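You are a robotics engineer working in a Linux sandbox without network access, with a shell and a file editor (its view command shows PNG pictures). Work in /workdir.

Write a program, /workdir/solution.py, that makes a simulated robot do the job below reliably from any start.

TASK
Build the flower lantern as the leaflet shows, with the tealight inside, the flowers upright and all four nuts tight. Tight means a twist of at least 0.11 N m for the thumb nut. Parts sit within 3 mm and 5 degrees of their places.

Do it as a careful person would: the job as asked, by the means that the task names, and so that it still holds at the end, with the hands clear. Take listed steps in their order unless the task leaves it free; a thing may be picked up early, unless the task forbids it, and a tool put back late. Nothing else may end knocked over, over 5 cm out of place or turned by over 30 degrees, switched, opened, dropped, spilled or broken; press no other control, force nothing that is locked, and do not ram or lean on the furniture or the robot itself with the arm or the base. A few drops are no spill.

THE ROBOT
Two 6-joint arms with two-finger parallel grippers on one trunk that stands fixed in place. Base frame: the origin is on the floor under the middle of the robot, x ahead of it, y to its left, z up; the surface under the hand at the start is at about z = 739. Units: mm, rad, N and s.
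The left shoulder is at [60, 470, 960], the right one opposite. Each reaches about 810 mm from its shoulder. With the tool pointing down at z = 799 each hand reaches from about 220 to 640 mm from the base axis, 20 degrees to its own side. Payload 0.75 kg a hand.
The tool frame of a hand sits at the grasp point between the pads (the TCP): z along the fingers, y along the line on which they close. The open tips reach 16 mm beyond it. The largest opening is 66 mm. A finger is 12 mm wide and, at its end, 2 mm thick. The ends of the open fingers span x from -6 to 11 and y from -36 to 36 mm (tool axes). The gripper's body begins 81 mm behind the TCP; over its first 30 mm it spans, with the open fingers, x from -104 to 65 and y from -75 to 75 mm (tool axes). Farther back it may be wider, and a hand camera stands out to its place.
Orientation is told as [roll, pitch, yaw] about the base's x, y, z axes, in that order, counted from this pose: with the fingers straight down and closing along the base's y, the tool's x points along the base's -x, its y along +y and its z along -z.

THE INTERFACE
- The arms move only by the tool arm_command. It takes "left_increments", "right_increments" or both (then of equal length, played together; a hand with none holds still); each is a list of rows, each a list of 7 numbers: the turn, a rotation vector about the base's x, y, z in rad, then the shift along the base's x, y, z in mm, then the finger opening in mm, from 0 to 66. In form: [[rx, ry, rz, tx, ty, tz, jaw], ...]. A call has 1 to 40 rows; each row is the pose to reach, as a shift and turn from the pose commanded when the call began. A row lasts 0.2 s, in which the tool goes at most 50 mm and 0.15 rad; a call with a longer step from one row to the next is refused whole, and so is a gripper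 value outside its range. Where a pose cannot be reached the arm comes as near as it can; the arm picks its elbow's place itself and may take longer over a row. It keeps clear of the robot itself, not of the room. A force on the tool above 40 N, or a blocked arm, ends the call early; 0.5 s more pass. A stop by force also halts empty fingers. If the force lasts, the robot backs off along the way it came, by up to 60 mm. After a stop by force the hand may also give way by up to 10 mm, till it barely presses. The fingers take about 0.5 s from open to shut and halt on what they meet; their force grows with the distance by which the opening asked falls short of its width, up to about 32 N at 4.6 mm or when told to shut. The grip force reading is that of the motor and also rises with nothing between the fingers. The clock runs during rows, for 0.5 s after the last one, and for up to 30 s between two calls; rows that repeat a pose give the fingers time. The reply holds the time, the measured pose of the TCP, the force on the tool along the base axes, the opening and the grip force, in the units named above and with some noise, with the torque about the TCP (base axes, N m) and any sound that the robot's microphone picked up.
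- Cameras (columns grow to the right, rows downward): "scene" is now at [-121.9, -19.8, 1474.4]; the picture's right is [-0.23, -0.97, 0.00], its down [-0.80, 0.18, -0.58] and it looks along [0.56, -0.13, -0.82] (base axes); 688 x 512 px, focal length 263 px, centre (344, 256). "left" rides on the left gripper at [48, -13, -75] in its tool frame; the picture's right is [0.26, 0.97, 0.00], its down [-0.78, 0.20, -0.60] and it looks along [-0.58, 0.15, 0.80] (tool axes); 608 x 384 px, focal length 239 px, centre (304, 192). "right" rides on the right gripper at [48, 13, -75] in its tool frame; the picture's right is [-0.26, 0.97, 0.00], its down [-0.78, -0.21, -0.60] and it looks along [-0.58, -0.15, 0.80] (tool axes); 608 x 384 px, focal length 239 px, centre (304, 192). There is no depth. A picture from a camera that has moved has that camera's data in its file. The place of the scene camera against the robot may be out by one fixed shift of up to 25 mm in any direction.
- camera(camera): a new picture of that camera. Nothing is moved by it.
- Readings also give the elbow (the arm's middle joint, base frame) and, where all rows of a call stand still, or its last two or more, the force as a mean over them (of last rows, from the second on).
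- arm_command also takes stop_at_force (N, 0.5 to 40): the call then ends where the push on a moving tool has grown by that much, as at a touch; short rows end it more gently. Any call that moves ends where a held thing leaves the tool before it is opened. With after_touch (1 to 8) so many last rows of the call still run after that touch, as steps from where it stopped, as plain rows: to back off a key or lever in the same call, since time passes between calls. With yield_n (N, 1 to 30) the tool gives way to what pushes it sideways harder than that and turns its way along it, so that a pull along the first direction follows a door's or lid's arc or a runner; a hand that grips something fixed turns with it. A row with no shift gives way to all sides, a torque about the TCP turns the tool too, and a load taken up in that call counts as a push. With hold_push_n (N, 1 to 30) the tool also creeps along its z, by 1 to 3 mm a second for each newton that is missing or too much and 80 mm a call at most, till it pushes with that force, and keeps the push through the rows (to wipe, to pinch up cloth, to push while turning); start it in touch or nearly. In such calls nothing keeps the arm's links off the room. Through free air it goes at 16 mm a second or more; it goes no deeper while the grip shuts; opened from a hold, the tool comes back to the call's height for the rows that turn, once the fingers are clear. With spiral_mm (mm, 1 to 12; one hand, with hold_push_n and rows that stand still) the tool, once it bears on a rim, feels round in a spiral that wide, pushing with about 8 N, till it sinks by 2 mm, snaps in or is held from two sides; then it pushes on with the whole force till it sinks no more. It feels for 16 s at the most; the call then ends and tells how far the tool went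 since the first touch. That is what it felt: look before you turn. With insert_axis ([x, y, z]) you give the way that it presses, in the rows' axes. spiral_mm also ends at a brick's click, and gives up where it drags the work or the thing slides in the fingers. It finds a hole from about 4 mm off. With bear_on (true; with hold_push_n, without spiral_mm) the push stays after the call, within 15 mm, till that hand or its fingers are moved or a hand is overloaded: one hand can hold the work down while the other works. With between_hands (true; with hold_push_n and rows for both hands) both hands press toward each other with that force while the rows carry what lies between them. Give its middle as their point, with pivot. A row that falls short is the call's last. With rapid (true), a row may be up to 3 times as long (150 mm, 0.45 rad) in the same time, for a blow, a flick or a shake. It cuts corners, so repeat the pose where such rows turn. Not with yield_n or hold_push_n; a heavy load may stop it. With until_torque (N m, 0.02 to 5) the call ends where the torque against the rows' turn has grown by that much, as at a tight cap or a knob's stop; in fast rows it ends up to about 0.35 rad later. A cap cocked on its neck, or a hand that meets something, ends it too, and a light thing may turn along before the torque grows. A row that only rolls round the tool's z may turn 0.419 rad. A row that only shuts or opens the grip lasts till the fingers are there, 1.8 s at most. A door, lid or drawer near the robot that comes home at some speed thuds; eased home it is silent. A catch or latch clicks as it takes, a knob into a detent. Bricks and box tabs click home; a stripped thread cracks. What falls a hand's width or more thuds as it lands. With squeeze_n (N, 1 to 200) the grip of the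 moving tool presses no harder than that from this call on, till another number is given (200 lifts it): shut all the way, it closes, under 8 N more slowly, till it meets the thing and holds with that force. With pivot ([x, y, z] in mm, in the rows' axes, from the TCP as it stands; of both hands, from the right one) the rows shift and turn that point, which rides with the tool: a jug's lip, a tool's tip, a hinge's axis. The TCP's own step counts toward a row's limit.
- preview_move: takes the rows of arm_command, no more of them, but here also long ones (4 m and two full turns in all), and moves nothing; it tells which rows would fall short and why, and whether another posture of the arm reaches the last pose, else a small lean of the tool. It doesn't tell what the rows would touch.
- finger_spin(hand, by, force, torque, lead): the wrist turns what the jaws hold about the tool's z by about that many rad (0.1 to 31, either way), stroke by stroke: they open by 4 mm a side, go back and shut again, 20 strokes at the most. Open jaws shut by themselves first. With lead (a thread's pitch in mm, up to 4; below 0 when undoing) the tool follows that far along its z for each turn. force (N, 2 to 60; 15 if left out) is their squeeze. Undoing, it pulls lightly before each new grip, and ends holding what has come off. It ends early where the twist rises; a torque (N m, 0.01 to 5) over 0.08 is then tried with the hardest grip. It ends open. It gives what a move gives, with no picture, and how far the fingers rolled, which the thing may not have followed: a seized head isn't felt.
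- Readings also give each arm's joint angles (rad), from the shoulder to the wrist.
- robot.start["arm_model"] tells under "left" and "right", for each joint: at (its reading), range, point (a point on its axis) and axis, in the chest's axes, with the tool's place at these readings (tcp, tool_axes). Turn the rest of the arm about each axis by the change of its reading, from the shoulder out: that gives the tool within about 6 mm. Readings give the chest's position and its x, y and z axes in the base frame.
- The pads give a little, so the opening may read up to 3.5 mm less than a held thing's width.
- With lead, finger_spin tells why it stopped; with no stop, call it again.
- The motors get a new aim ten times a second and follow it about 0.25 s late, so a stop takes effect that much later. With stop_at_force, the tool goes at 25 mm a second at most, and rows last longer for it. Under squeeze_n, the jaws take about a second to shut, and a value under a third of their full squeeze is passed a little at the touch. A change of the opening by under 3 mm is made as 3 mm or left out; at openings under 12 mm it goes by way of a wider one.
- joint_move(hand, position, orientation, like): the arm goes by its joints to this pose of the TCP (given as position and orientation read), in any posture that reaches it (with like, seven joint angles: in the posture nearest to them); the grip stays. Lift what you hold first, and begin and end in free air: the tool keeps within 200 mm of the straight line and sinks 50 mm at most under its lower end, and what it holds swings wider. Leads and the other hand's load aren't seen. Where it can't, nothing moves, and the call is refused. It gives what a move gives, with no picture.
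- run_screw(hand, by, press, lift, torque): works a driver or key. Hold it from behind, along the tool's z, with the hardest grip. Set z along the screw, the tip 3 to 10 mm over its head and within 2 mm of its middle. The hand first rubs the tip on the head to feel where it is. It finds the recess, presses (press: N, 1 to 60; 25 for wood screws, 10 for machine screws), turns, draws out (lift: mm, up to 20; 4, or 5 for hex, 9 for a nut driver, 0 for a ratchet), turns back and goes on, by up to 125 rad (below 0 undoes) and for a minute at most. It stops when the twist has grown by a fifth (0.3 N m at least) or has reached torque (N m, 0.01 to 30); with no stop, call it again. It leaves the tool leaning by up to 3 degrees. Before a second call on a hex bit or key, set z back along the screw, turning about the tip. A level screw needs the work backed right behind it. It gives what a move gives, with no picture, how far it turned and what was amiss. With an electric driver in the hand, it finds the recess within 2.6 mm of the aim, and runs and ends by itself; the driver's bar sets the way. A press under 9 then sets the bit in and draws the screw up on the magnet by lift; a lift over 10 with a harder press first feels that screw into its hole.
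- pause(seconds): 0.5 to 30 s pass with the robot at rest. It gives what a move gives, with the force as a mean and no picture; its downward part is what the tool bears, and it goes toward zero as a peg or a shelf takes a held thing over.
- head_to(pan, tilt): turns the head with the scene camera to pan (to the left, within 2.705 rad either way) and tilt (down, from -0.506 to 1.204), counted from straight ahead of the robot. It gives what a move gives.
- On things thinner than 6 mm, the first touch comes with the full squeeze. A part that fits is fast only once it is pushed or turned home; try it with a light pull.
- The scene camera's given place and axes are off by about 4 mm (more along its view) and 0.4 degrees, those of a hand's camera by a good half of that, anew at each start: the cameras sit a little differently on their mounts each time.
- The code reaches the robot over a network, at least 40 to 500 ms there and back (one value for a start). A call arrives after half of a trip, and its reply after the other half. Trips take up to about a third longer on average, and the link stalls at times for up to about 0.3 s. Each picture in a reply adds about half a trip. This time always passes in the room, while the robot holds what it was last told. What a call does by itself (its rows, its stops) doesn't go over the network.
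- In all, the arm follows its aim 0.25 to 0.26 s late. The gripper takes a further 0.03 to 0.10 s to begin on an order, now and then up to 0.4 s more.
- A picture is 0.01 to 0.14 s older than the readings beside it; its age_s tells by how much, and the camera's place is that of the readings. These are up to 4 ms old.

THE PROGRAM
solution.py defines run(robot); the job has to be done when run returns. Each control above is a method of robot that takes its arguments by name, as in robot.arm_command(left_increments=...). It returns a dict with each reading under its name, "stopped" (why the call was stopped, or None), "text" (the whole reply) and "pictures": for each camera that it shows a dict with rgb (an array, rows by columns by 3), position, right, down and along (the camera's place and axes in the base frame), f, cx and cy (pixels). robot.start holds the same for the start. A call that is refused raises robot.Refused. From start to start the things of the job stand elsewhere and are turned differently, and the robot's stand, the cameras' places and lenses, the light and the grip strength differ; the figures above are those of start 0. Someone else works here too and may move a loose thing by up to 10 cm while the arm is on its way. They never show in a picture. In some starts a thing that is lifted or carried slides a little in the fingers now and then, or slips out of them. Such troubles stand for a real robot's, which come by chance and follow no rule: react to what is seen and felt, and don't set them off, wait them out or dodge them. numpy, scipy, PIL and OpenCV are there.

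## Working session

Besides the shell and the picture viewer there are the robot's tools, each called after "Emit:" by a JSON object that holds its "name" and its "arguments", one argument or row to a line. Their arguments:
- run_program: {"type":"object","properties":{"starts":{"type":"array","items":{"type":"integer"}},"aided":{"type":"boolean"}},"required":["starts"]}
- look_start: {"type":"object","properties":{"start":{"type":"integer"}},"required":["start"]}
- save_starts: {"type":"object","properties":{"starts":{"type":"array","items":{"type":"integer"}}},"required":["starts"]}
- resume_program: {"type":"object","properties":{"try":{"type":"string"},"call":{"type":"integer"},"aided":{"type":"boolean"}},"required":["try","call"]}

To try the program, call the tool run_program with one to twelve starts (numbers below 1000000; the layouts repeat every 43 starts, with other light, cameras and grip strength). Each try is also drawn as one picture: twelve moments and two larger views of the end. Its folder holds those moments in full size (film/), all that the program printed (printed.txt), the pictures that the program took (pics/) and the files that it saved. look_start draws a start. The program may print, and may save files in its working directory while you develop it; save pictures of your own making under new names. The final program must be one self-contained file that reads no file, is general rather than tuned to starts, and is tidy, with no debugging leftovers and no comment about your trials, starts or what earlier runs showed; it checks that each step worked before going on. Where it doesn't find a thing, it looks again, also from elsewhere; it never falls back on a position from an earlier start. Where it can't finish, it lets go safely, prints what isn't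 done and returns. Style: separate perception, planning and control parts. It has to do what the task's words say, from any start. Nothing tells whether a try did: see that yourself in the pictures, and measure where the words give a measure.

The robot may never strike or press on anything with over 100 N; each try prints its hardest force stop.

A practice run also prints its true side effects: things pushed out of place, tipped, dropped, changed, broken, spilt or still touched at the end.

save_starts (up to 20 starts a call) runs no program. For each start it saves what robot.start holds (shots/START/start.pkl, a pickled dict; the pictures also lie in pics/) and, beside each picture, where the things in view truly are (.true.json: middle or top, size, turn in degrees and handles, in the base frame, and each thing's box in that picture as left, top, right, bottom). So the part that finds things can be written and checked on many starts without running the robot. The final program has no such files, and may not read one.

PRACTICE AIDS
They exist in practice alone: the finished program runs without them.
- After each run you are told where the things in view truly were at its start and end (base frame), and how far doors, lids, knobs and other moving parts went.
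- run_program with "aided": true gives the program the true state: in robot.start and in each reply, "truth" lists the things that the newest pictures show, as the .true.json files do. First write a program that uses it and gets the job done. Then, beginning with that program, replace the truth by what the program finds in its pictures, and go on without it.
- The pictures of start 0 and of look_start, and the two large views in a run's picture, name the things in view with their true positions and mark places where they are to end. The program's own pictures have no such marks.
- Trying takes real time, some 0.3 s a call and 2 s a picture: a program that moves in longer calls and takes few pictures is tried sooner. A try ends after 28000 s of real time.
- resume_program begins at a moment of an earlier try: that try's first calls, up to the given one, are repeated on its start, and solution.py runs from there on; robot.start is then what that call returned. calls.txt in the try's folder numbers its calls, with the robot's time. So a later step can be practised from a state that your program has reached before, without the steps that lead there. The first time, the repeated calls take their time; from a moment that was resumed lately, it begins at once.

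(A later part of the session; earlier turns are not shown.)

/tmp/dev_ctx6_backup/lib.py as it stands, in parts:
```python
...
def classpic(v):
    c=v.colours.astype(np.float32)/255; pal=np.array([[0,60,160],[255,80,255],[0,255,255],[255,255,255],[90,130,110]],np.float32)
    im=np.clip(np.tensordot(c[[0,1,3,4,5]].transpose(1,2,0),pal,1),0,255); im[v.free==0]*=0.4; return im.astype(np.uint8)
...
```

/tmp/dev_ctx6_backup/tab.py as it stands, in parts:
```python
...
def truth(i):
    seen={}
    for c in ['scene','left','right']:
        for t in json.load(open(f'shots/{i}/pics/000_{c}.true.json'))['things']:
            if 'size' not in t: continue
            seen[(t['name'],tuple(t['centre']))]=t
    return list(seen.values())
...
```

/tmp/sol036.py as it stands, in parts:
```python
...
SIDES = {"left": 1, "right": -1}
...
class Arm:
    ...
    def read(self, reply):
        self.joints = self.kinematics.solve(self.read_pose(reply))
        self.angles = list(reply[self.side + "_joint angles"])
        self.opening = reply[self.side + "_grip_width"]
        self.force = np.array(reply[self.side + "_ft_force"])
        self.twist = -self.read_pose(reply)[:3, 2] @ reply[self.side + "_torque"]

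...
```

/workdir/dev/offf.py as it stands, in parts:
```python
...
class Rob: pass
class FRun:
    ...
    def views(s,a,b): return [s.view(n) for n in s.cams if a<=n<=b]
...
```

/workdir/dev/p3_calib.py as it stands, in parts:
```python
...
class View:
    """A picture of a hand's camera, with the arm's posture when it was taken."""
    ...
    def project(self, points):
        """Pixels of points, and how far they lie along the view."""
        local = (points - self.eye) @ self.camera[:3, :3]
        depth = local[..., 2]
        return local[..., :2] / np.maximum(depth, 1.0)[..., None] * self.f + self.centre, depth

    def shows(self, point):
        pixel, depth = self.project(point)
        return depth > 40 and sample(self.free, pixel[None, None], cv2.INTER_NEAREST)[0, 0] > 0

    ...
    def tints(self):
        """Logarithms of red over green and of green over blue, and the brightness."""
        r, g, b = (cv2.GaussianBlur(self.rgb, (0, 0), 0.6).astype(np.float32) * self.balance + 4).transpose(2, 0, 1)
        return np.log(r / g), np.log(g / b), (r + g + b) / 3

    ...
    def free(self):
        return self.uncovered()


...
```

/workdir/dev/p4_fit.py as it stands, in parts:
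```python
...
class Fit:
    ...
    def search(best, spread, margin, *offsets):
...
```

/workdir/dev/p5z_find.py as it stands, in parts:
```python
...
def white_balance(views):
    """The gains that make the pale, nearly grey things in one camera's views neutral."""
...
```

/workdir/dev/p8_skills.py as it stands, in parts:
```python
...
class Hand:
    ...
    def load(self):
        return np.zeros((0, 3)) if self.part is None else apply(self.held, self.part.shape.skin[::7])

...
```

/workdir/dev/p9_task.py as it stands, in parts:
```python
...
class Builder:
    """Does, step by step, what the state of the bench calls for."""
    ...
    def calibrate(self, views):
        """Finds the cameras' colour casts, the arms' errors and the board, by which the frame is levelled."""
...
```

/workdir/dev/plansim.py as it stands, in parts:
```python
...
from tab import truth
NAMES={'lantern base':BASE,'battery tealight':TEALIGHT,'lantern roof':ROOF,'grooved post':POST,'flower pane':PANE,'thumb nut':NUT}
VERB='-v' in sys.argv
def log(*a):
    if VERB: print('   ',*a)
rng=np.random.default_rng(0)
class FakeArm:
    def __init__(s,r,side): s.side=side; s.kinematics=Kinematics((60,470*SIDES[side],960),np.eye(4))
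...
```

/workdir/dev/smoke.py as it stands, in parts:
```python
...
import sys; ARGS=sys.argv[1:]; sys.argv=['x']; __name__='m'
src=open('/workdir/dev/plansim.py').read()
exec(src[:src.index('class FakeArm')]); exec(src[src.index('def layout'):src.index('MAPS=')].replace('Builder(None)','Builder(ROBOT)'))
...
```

View /tmp/o.png

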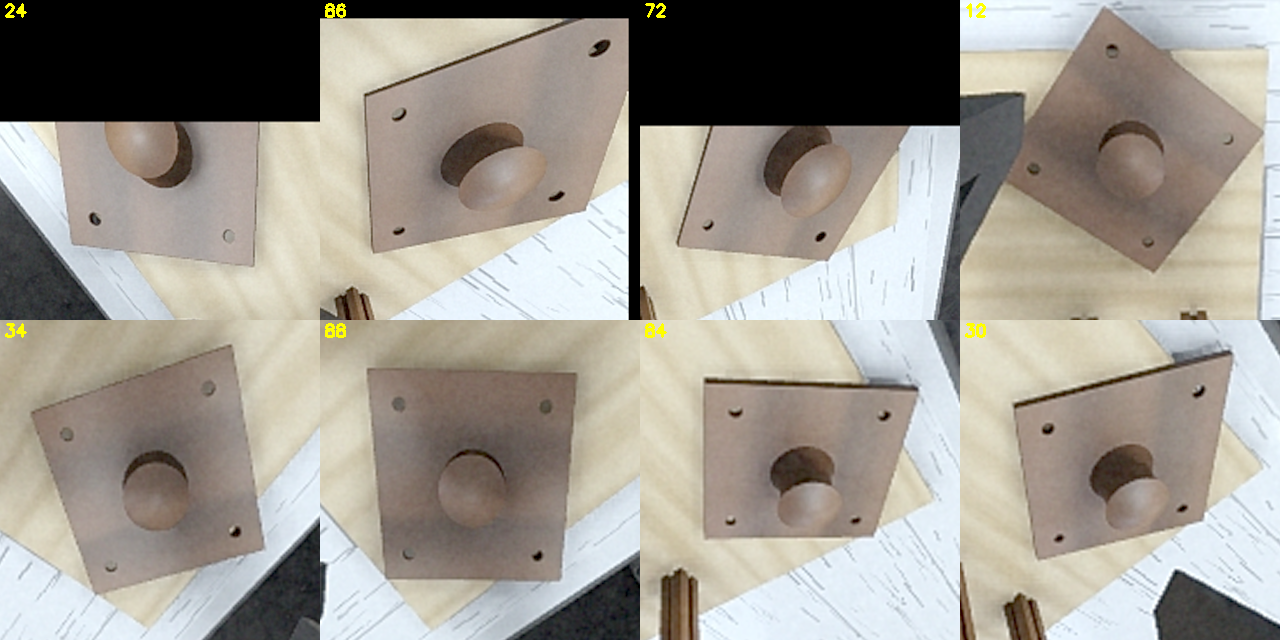

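```bash
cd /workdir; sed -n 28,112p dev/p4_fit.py
```

```text
def sample(image, pixels, interpolation=cv2.INTER_LINEAR):
    pixels = pixels.astype(np.float32)
    return cv2.remap(image, pixels[..., 0], pixels[..., 1], interpolation, borderMode=cv2.BORDER_REPLICATE)


def expected_edges(shape, T, view, others, held):
    """Where the view should show edges of the shape at T (in the tool's frame if it is held):
    pixels, normals, colours, whether they are outline, lengths, and slopes by a step of T."""
    frame = view.tool if held else np.eye(4)
    world = frame @ T
    eye = apply(inverse(world), view.eye)
    points, along, outward, colours = shape.outline(eye)
    pixels, depth = view.project(apply(world, points))
    keep = (depth > 30) & (sample(view.free, pixels[None], cv2.INTER_NEAREST)[0] > 0)
    keep[keep] = ~shape.hides(points[keep], eye)
    for other in others:
        if keep.any():
            into = inverse(other.pose)
            keep[keep] = ~other.shape.hides(apply(into @ world, points[keep]), apply(into, view.eye))
    points, along, outward, colours, pixels, depth = (a[keep] for a in (points, along, outward, colours, pixels, depth))
    way = view.project(apply(world, points + along))[0] - pixels
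    normals = unit(way) @ [[0, 1], [-1, 0]]
    aside = ((view.project(apply(world, points + outward))[0] - pixels) * normals).sum(1)
    normals[aside < 0] *= -1
    slant = -(normals * (pixels - view.centre)).sum(1) / view.f
    by_shift = np.c_[normals, slant] * (view.f / depth)[:, None] @ view.camera[:3, :3].T @ frame[:3, :3]
    slopes = np.c_[by_shift, np.cross(points @ T[:3, :3].T, by_shift)]
    return pixels, normals, colours, outward.any(1), np.linalg.norm(way, axis=1) * shape.spacing, slopes


def edges_across(view, pixels, normals, colours, is_outline, reach, count):
    """Offsets and strengths of the likeliest edges along each normal."""
    offsets = np.arange(-reach - 1.5, reach + 1.6, 0.5)
    places = pixels[:, None] + offsets[:, None] * normals[:, None]
    along = (normals @ [[0, 1], [-1, 0]])[:, None]
    image = view.rgb.astype(np.float32)
    profile = sum(sample(image, places + k * along, cv2.INTER_CUBIC) for k in (-0.9, 0, 0.9)) / 3
    change = np.linalg.norm((profile[:, 2:] - profile[:, :-2]) @ HUE_STRESSED, axis=2)
    own = np.zeros(places.shape[:2])
    for colour in np.unique(colours):
        own[colours == colour] = sample(view.colours[colour], places[colours == colour]) / 255
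    before, here, after = change[:, 1:-3], change[:, 2:-2], change[:, 3:-1]
    contrast = here / (profile[:, 3:-3].mean(2) + 25)
    inner, outer = own[:, :-6], own[:, 6:]
    plain = (colours == COLOURS.index("any"))[:, None]
    suits = np.where(is_outline[:, None], inner * (1 - 0.5 * outer * ~plain), 0.6 * np.maximum(inner, outer))
    strengths = contrast ** 2 / (contrast ** 2 + 0.15 ** 2) * (0.1 + 0.9 * suits) * ((here >= before) & (here > after))
    strengths *= sample(view.free, places[:, 3:-3], cv2.INTER_NEAREST)
    peaks = offsets[3:-3] + 0.25 * (before - after) / np.minimum(before - 2 * here + after, -1e-6)
    best = np.argsort(-strengths, axis=1)[:, :count]
    return np.take_along_axis(peaks, best, 1), np.take_along_axis(strengths, best, 1)


def group_edges(members, T, view, others, held):
    """expected_edges of several parts whose poses are given in the frame T."""
    placed, rows = [Part(member.shape, T @ member.pose) for member in members], []
    for part in placed:
        *row, slopes = expected_edges(part.shape, part.pose, view, [*others, *(p for p in placed if p is not part)], held)
        slopes[:, 3:] += np.cross(part.pose[:3, 3] - T[:3, 3], slopes[:, :3])
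        rows.append((*row, slopes))
    return [np.concatenate(column) for column in zip(*rows)]


def fit_shape(shape, guess, spread, views, others=(), held=False, riders=()):
    """The pose near the guess at which the edges of the shape, and of the parts that ride on it,
    lie best on those in the views.

    A seventh unknown, by how many pixels outlines seem too wide, is fitted along.
    """
    members = [Part(shape, np.eye(4)), *riders]
    prior = np.zeros((7, 7))
    prior[:6, :6], prior[6, 6] = spread + 1e-10 * np.eye(6), 0.2 ** 2
    firmness, T = np.linalg.inv(prior), guess
    for wide in (True, False, False):
        rows = []
        for view in views:
            pixels, normals, colours, is_outline, lengths, slopes = group_edges(members, T, view, others, held)
            if len(pixels) >= 8:
                doubt = np.sqrt(np.percentile((slopes @ spread * slopes).sum(1), 90))
                reach = np.clip(round(2.5 * doubt), 3, 28) if wide else 3
                lengths = np.minimum(lengths, 3.0)
                rows.append((np.c_[slopes, is_outline], lengths, lengths / max(6.0, lengths.sum() / 80), np.full(len(pixels), reach),
                             *edges_across(view, pixels, normals, colours, is_outline, reach, 5 if wide else 3)))
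        if not rows:
```

```bash
cd /workdir && grep -n "def truth" -A12 dev/plansim.py; cat > /tmp/st.py <<'E'
import glob,re,sys,numpy as np
sys.argv=['x']; __name__='m'
src=open('/workdir/dev/plansim.py').read()
exec(src[:src.index('class FakeArm')])
N={'roof':'lantern roof','post':'grooved post','pane':'flower pane','nut':'thumb nut','tealight':'battery tealight'}
res={k:([],[]) for k in N}
for f in sorted(glob.glob('/workdir/runs/03[5689]_start*/log.txt')):
    n=int(f.split('start')[1].split('/')[0]); tr=truth(n%43); seen=set()
    for l in open(f):
        if re.search('BUILD|SHIFT|DRAG',l): break
        m=re.search(r'(roof|post|pane|nut|tealight) 0.00 \((\S+) (\S+) (\S+) yaw (\S+) tilt (\S+)\) (\S+) (\d+)',l)
        if m and m.group(0) not in seen:
            seen.add(m.group(0)); p=np.array([float(m.group(k)) for k in (2,3,4)])
            d=min([np.linalg.norm(p[:2]-np.array(q['centre'])[:2]) for q in tr if q['name']==N[m.group(1)]]+[999])
            res[m.group(1)][int(d>14)].append((float(m.group(7)),n,round(d)))
for k,(t,f) in res.items():
    print(k,'true',len(t),sorted(t)[:10]); print('   false',len(f),sorted(f)[::-1][:10])
E
python3 /tmp/st.py
```

```text
roof true 49 [(0.63, 57, 2), (0.72, 60, 2), (0.76, 32, 5), (0.78, 87, 2), (0.79, 22, 8), (0.79, 129, 3), (0.8, 17, 2), (0.8, 153, 11), (0.82, 38, 5), (0.83, 96, 4)]
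   false 4 [(0.23, 57, 210), (0.17, 57, 196), (0.16, 57, 122), (0.13, 57, 159)]
post true 197 [(0.46, 42, 4), (0.5, 36, 3), (0.52, 32, 5), (0.54, 60, 1), (0.55, 36, 5), (0.57, 42, 4), (0.57, 42, 4), (0.59, 22, 9), (0.6, 13, 6), (0.61, 36, 4)]
   false 110 [(0.5, 13, 326), (0.48, 42, 321), (0.45, 42, 322), (0.41, 87, 322), (0.41, 13, 388), (0.4, 31, 316), (0.39, 129, 323), (0.39, 30, 322), (0.38, 60, 321), (0.36, 90, 335)]
pane true 196 [(0.71, 22, 9), (0.72, 5, 6), (0.72, 69, 5), (0.73, 5, 7), (0.74, 22, 10), (0.74, 32, 5), (0.74, 96, 5), (0.75, 22, 10), (0.76, 14, 2), (0.76, 22, 9)]
   false 91 [(0.64, 141, 172), (0.64, 130, 22), (0.61, 60, 15), (0.6, 141, 170), (0.6, 87, 22), (0.59, 41, 175), (0.59, 37, 147), (0.59, 17, 15), (0.58, 139, 168), (0.58, 37, 164)]
nut true 220 [(0.11, 17, 9), (0.14, 60, 12), (0.16, 96, 13), (0.2, 141, 8), (0.2, 195, 10), (0.21, 33, 11), (0.21, 60, 10), (0.22, 17, 10), (0.22, 17, 14), (0.23, 69, 12)]
   false 19 [(0.88, 26, 137), (0.85, 69, 137), (0.47, 94, 14), (0.31, 26, 143), (0.3, 33, 14), (0.29, 141, 15), (0.25, 152, 16), (0.24, 36, 14), (0.21, 40, 15), (0.2, 94, 15)]
tealight true 49 [(0.7, 42, 4), (0.73, 36, 5), (0.73, 92, 7), (0.75, 57, 2), (0.76, 42, 4), (0.76, 96, 4), (0.79, 22, 9), (0.8, 32, 5), (0.81, 25, 4), (0.83, 31, 3)]
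   false 3 [(0.55, 42, 527), (0.19, 42, 229), (0.17, 42, 216)]
```

```bash
cd /workdir && python3 - <<'E'
import cv2,numpy as np
ims=[]
for n in (300,301,302,303,304,305,306,307,308,310,311):
    im=cv2.imread(f'runs/040_start{n}/film.png'); print(n,im.shape,end='; ')
    import glob
    f=sorted(glob.glob(f'runs/040_start{n}/film/*.png'))[-1]; im=cv2.imread(f); 
    h,w=im.shape[:2]; c=im[int(h*.42):int(h*.82),int(w*.3):int(w*.72)]; c=cv2.resize(c,(426,302),interpolation=cv2.INTER_CUBIC); cv2.putText(c,str(n),(4,18),0,0.6,(0,255,255),2); ims.append(c)
ims.append(np.zeros_like(ims[0]))
cv2.imwrite('/tmp/o.png',np.vstack([np.hstack(ims[k:k+3]) for k in range(0,12,3)]))
E
```

```text
300 (1000, 1280, 3); 301 (1000, 1280, 3); 302 (1000, 1280, 3); 303 (1000, 1280, 3); 304 (1000, 1280, 3); 305 (1000, 1280, 3); 306 (1000, 1280, 3); 307 (1000, 1280, 3); 308 (1000, 1280, 3); 310 (1000, 1280, 3); 311 (1000, 1280, 3); 
```

View /tmp/o.png

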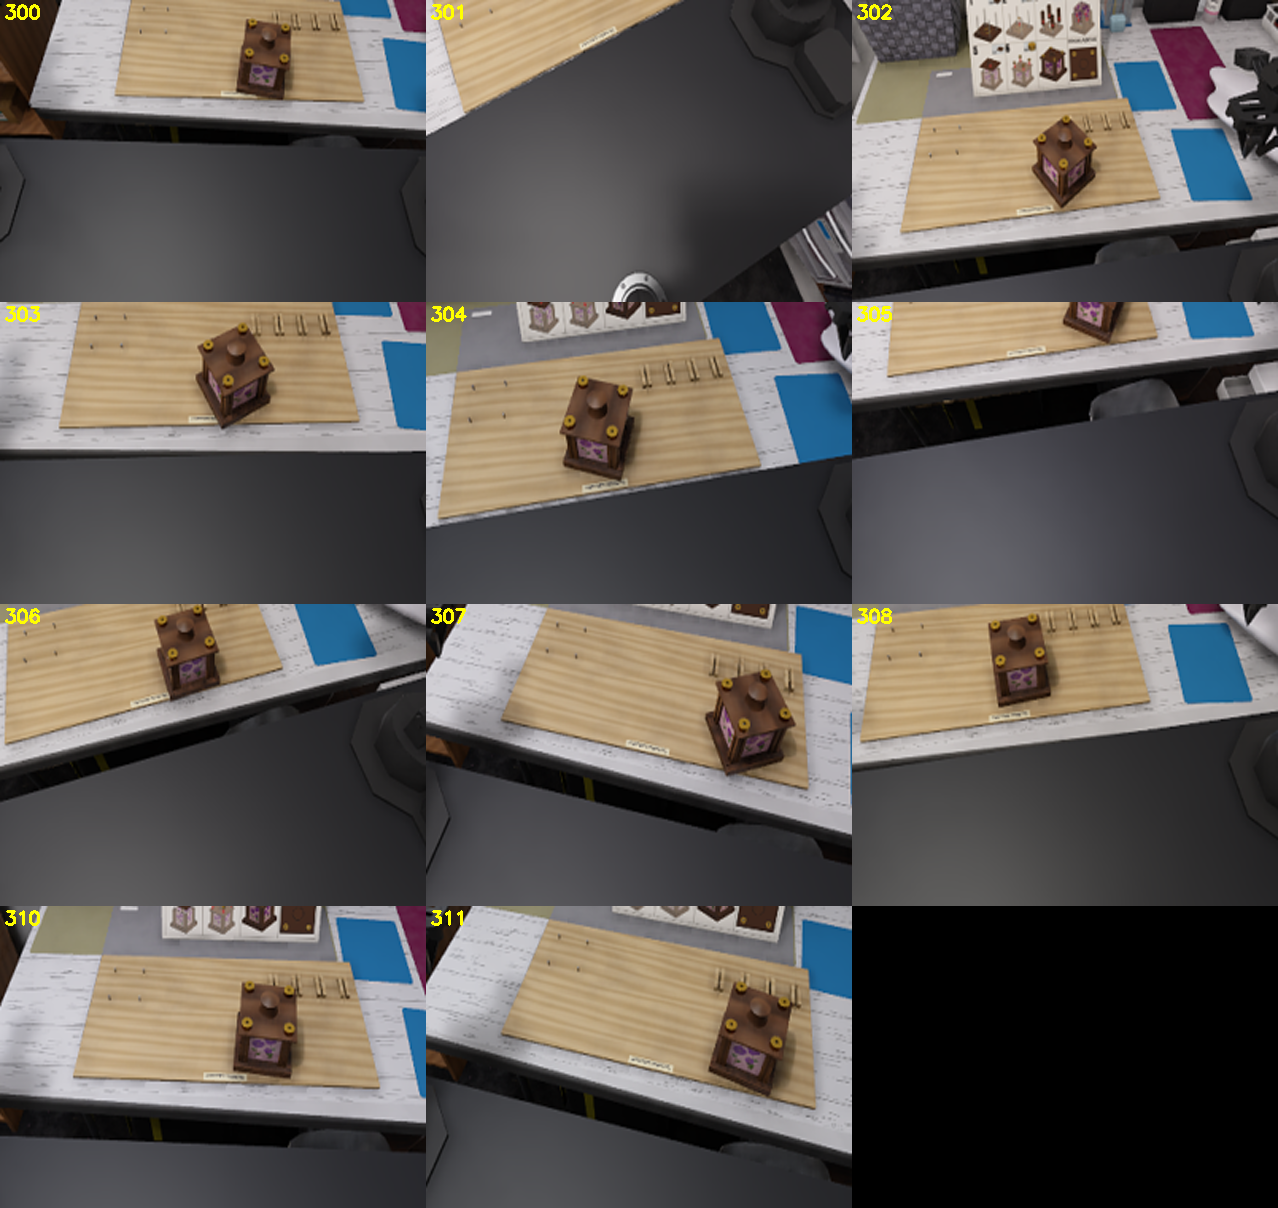

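```bash
cd /workdir && cat > /tmp/b309.py <<'E'
exec(open('/workdir/dev/offf.py').read())
R=FRun('040_start309'); B=R.B
V=R.views(0,62); B.calibrate(V)
for s,h in B.hands.items(): print(s,h.arm.balance)
ims=[]
for n in (12,30,34,39):
    v=[v for v in V if v.n==n][0]
    ims.append(np.hstack([np.clip(v.rgb*v.balance,0,255).astype(np.uint8)[...,::-1],classpic(v)]))
cv2.imwrite('/tmp/o.png',np.vstack(ims))
for v in V:
    w,y,b=v.tints(); out=[]
    for name,P in (('roof',[(360,300,758),(400,345,758),(395,300,758)]),('tea',[(615,185,760)]),('board',[(440,200,750),(400,-50,750)]),('base',[(560,87,762),(490,87,762)])):
        for p in P:
            p=np.array(p,float)
            if v.shows(p):
                c=v.project(p)[0].round().astype(int); sl=np.s_[c[1]-2:c[1]+3,c[0]-2:c[0]+3]
                out.append('%s red %.2f yel %.2f b %d'%(name,np.median(w[sl]-0.55*y[sl]),np.median(y[sl]),np.median(b[sl]))); break
    print(v.n,v.side,' | '.join(out))
E
export OMP_NUM_THREADS=1 OPENBLAS_NUM_THREADS=1; python3 /tmp/b309.py; grep -n "^COLOURS" -A3 dev/p*.py
```

```text
left [0.99 1.05 1.3 ]
right [1.25 1.21 1.15]
10 left roof red 0.20 yel -0.04 b 66
12 left roof red 0.19 yel 0.03 b 64 | tea red 0.00 yel -0.24 b 271
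14 left tea red 0.03 yel -0.21 b 283
16 left tea red 0.01 yel -0.21 b 283 | base red 0.20 yel 0.02 b 104
18 left tea red 0.02 yel -0.24 b 267
20 left tea red 0.03 yel -0.23 b 186 | board red -0.01 yel -0.01 b 233 | base red 0.21 yel -0.02 b 66
22 left tea red -0.00 yel -0.21 b 280 | board red 0.02 yel 0.02 b 156 | base red 0.20 yel -0.03 b 54
24 left roof red 0.12 yel -0.16 b 152 | tea red 0.01 yel -0.25 b 272 | board red 0.01 yel 0.03 b 156 | base red 0.19 yel 0.03 b 80
26 left roof red 0.14 yel -0.08 b 123 | board red -0.00 yel 0.02 b 198
28 left roof red 0.19 yel -0.02 b 102 | tea red 0.02 yel -0.25 b 261 | board red -0.01 yel 0.02 b 197 | base red -0.08 yel 0.56 b 51
30 left roof red 0.14 yel -0.04 b 105 | board red -0.00 yel 0.01 b 196 | base red 0.20 yel -0.01 b 67
32 left tea red 0.02 yel -0.25 b 247 | board red 0.00 yel 0.00 b 188 | base red 0.09 yel 0.29 b 61
34 left roof red 0.16 yel -0.08 b 91
37 right 
39 right 
41 right 
43 right 
45 right 
47 right roof red 0.11 yel 0.17 b 112 | tea red 0.02 yel 0.03 b 154 | board red -0.01 yel 0.25 b 183 | base red 0.15 yel 0.13 b 93
49 right roof red 0.12 yel 0.18 b 118 | board red -0.03 yel 0.28 b 199 | base red 0.09 yel 0.22 b 114
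51 right roof red 0.11 yel 0.16 b 109 | board red -0.02 yel 0.22 b 197
53 right roof red 0.15 yel 0.25 b 98 | tea red 0.01 yel 0.03 b 237 | board red -0.02 yel 0.28 b 188 | base red 0.08 yel 0.38 b 88
55 right board red -0.02 yel 0.25 b 190 | base red -0.04 yel 0.48 b 115
57 right 
59 right tea red -0.01 yel 0.02 b 251 | base red 0.18 yel 0.17 b 88
61 right 
dev/p2_shapes.py:7:COLOURS = ("brown", "rosy", "reddish", "gold", "white", "tan", "flame", "any")
dev/p2_shapes.py-8-
dev/p2_shapes.py-9-
dev/p2_shapes.py-10-def convex(corners):
```

View /tmp/o.png

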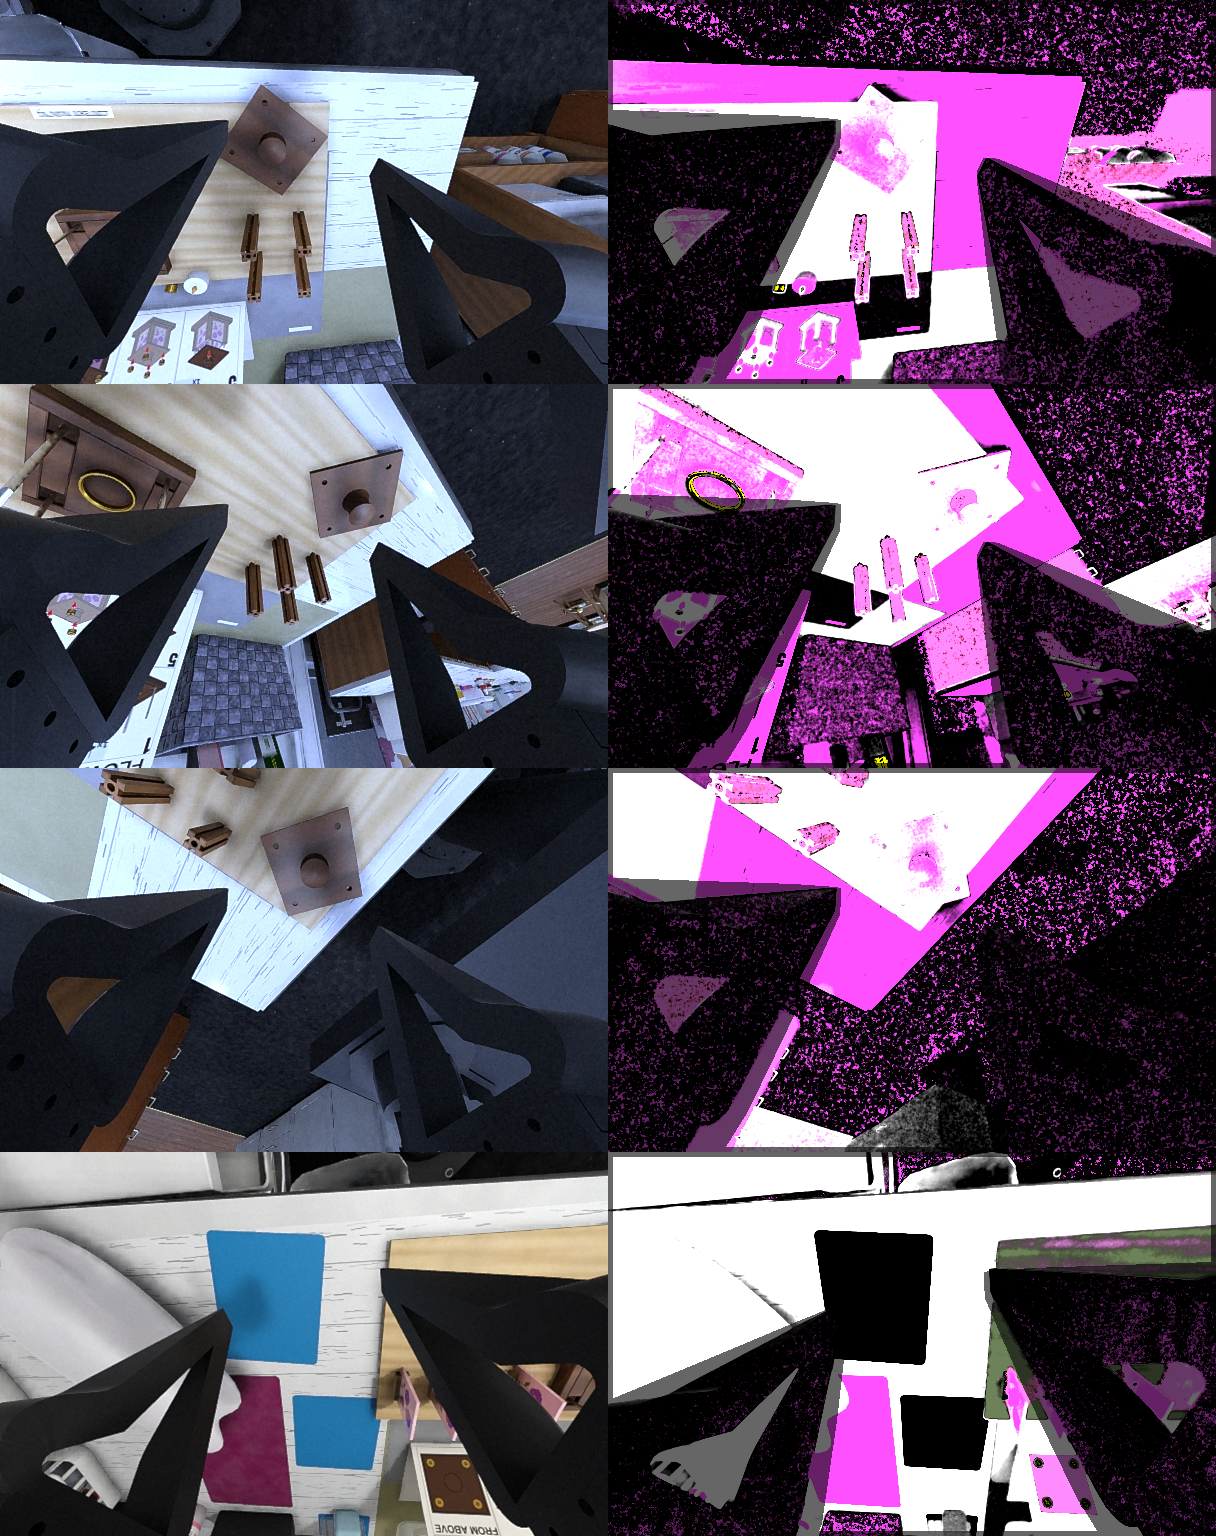

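```bash
cd /workdir; cat > /tmp/wb.py <<'E'
exec(open('/workdir/dev/offf.py').read())
from multiprocessing import Pool
r=Rob(); r.start=pickle.load(open('/workdir/shots/309/start.pkl','rb')); B=Builder(r)
def one(d):
    out=[]
    fs=sorted((int(os.path.basename(f).split('_')[0]),f) for f in glob.glob(d+'/pics/*.json') if 'true' not in f and not os.path.basename(f).startswith('000_'))
    for side in SIDES:
        V=[]
        for t,f in [x for x in fs if side in os.path.basename(x[1])][:13]:
            p=json.load(open(f)); p['rgb']=cv2.imread(f[:-4]+'png')[...,::-1].copy(); V.append(View(p,side,B.hands[side].arm.kinematics,66))
        if len(V)<13: continue
        px=np.vstack([v.rgb[::4,::4][v.free[::4,::4]>0] for v in V]); fing=np.vstack([cv2.blur(v.rgb.astype(np.float32),(5,5))[::4,::4][v.free[::4,::4]==0] for v in V])
        out.append((os.path.basename(d),side,px,fing,white_balance(V)))
    return out
ds=sorted(glob.glob('/workdir/runs/03[5689]_start*')+glob.glob('/workdir/runs/040_start*'))
with Pool(4) as P: res=sum(P.map(one,ds),[])
pickle.dump(res,open('/tmp/wb.pkl','wb'))
for d,side,px,fing,g in res:
    m=np.median(fing,0); print(d,side,'cast',-np.diff(np.log(1/g)),'gain %.2f'%g.mean(),'finger',m.round(0),'finger tint after',-np.diff(np.log(m*g)))
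E
export OMP_NUM_THREADS=1 OPENBLAS_NUM_THREADS=1; time python3 /tmp/wb.py > /tmp/wb.txt; wc -l /tmp/wb.txt; awk 'NR%3==0' /tmp/wb.txt | head -42; grep 309 /tmp/wb.txt
```

```text
120 /tmp/wb.txt
035_start14 left cast [0.03 0.03] gain 1.05 finger [28. 25. 23.] finger tint after [0.07 0.07]
035_start17 right cast [ 0.04 -0.02] gain 1.18 finger [25. 23. 23.] finger tint after [0.05 0.  ]
035_start19 left cast [-0.   -0.01] gain 1.13 finger [21. 20. 20.] finger tint after [0.04 0.05]
035_start21 right cast [-0.01 -0.01] gain 1.09 finger [30. 30. 29.] finger tint after [0.03 0.03]
035_start25 left cast [-0.01 -0.04] gain 1.05 finger [24. 23. 23.] finger tint after [0.05 0.03]
035_start26 right cast [ 0.02 -0.  ] gain 1.22 finger [24. 22. 21.] finger tint after [0.06 0.03]
035_start30 left cast [0.02 0.02] gain 0.91 finger [36. 33. 31.] finger tint after [0.07 0.06]
035_start5 right cast [0.15 0.14] gain 1.22 finger [32. 25. 20.] finger tint after [0.09 0.11]
036_start153 left cast [ 0.01 -0.  ] gain 1.03 finger [25. 23. 22.] finger tint after [0.05 0.04]
036_start31 right cast [ 0.01 -0.01] gain 1.18 finger [25. 24. 24.] finger tint after [0.03 0.02]
036_start33 left cast [0.03 0.01] gain 1.09 finger [27. 25. 23.] finger tint after [0.07 0.07]
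036_start36 right cast [0.03 0.02] gain 1.25 finger [22. 20. 19.] finger tint after [0.07 0.05]
036_start38 left cast [0.04 0.02] gain 1.14 finger [26. 23. 21.] finger tint after [0.08 0.08]
036_start39 right cast [ 0.01 -0.02] gain 1.13 finger [29. 28. 28.] finger tint after [0.04 0.03]
036_start41 left cast [ 0.01 -0.04] gain 0.95 finger [27. 26. 27.] finger tint after [0.05 0.02]
036_start42 right cast [ 0.01 -0.01] gain 1.06 finger [30. 28. 27.] finger tint after [0.04 0.04]
038_start121 left cast [0.05 0.07] gain 1.20 finger [21. 18. 15.] finger tint after [0.09 0.1 ]
038_start129 right cast [0.01 0.02] gain 1.23 finger [23. 22. 20.] finger tint after [0.05 0.07]
038_start188 left cast [0.02 0.02] gain 0.96 finger [31. 29. 26.] finger tint after [0.05 0.07]
038_start195 right cast [0.04 0.01] gain 1.10 finger [32. 30. 28.] finger tint after [0.05 0.04]
038_start57 left cast [0.07 0.19] gain 1.11 finger [31. 30. 30.] finger tint after [-0.05 -0.2 ]
038_start60 right cast [ 0.04 -0.  ] gain 1.12 finger [30. 27. 26.] finger tint after [0.05 0.04]
038_start94 left cast [-0.    0.01] gain 0.97 finger [25. 24. 24.] finger tint after [0.04 0.02]
038_start96 right cast [-0.04 -0.03] gain 1.14 finger [26. 26. 27.] finger tint after [0.03 0.  ]
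039_start120 left cast [-0.01 -0.03] gain 1.03 finger [25. 24. 24.] finger tint after [0.03 0.04]
039_start130 right cast [ 0.01 -0.02] gain 1.05 finger [31. 29. 29.] finger tint after [0.04 0.02]
039_start164 left cast [0.02 0.01] gain 1.05 finger [26. 24. 23.] finger tint after [0.06 0.07]
039_start238 right cast [0.02 0.01] gain 1.10 finger [29. 27. 26.] finger tint after [0.05 0.03]
039_start64 left cast [ 0.02 -0.  ] gain 1.15 finger [25. 23. 22.] finger tint after [0.06 0.06]
039_start69 right cast [-0.02 -0.03] gain 1.31 finger [21. 21. 21.] finger tint after [0.04 0.01]
039_start90 left cast [0.01 0.01] gain 0.92 finger [31. 30. 30.] finger tint after [ 0.03 -0.01]
039_start92 right cast [0.04 0.01] gain 1.26 finger [25. 22. 21.] finger tint after [0.07 0.02]
040_start301 left cast [ 0.04 -0.01] gain 1.04 finger [32. 29. 27.] finger tint after [0.07 0.06]
040_start302 right cast [0.06 0.01] gain 1.13 finger [30. 26. 25.] finger tint after [0.07 0.04]
040_start304 left cast [ 0.02 -0.02] gain 1.06 finger [29. 27. 27.] finger tint after [0.04 0.05]
040_start305 right cast [0.1  0.05] gain 1.19 finger [25. 21. 19.] finger tint after [0.09 0.04]
040_start307 left cast [ 0.01 -0.03] gain 0.99 finger [27. 25. 24.] finger tint after [0.06 0.04]
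040_start308 right cast [-0.01 -0.01] gain 1.13 finger [28. 27. 26.] finger tint after [0.04 0.03]
040_start310 left cast [-0.   -0.04] gain 1.05 finger [26. 24. 24.] finger tint after [0.06 0.03]
040_start311 right cast [0.05 0.02] gain 1.14 finger [29. 27. 25.] finger tint after [0.06 0.02]
040_start309 left cast [0.06 0.21] gain 1.11 finger [30. 32. 33.] finger tint after [-0.11 -0.24]
040_start309 right cast [-0.04 -0.04] gain 1.20 finger [22. 23. 24.] finger tint after [ 0.02 -0.  ]
real	0m10.309s
user	0m17.827s
sys	0m1.475s
```

```bash
cd /workdir && cat > /tmp/wb2.py <<'E'
import pickle,numpy as np
np.set_printoptions(precision=2,suppress=True)
res=pickle.load(open('/tmp/wb.pkl','rb'))
def new(px,fing):
    pixels=px.astype(np.float32); pixels=pixels[(pixels.min(1)>90)&(pixels.max(1)<250)]
    gains=np.array([1.05,1,0.96],np.float32)/np.median(fing,0)
    sh=[]
    for allowed in (0.12,0.08,0.08):
        t=np.diff(np.log(pixels*gains),axis=1); k=np.linalg.norm(t,axis=1)<allowed; sh.append(k.mean())
        gains=188/np.median(pixels[k],0)
    return gains,sh
T=[]
for d,side,px,fing,g in res:
    n,sh=new(px,fing); m=np.median(fing,0); T.append(-np.diff(np.log(m*n)))
    if abs(np.log(n/g)).max()>0.012 or sh[0]<0.25: print(d,side,g,n,np.array(sh),T[-1])
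T=np.array(T); print(T.mean(0),T.std(0),T.min(0),T.max(0))
E
python3 /tmp/wb2.py
```

```text
038_start57 left [0.99 1.06 1.28] [0.97 0.96 0.93] [0.52 0.49 0.49] [0.03 0.03]
039_start90 left [0.91 0.92 0.94] [0.95 0.94 0.92] [0.58 0.55 0.55] [0.05 0.02]
040_start304 right [1.11 1.09 1.04] [1.26 1.21 1.12] [0.6  0.61 0.61] [ 0.02 -0.02]
040_start309 left [0.99 1.05 1.3 ] [1.02 0.95 0.9 ] [0.44 0.42 0.42] [0.02 0.02]
[0.06 0.04] [0.02 0.02] [ 0.02 -0.02] [0.1  0.11]
```

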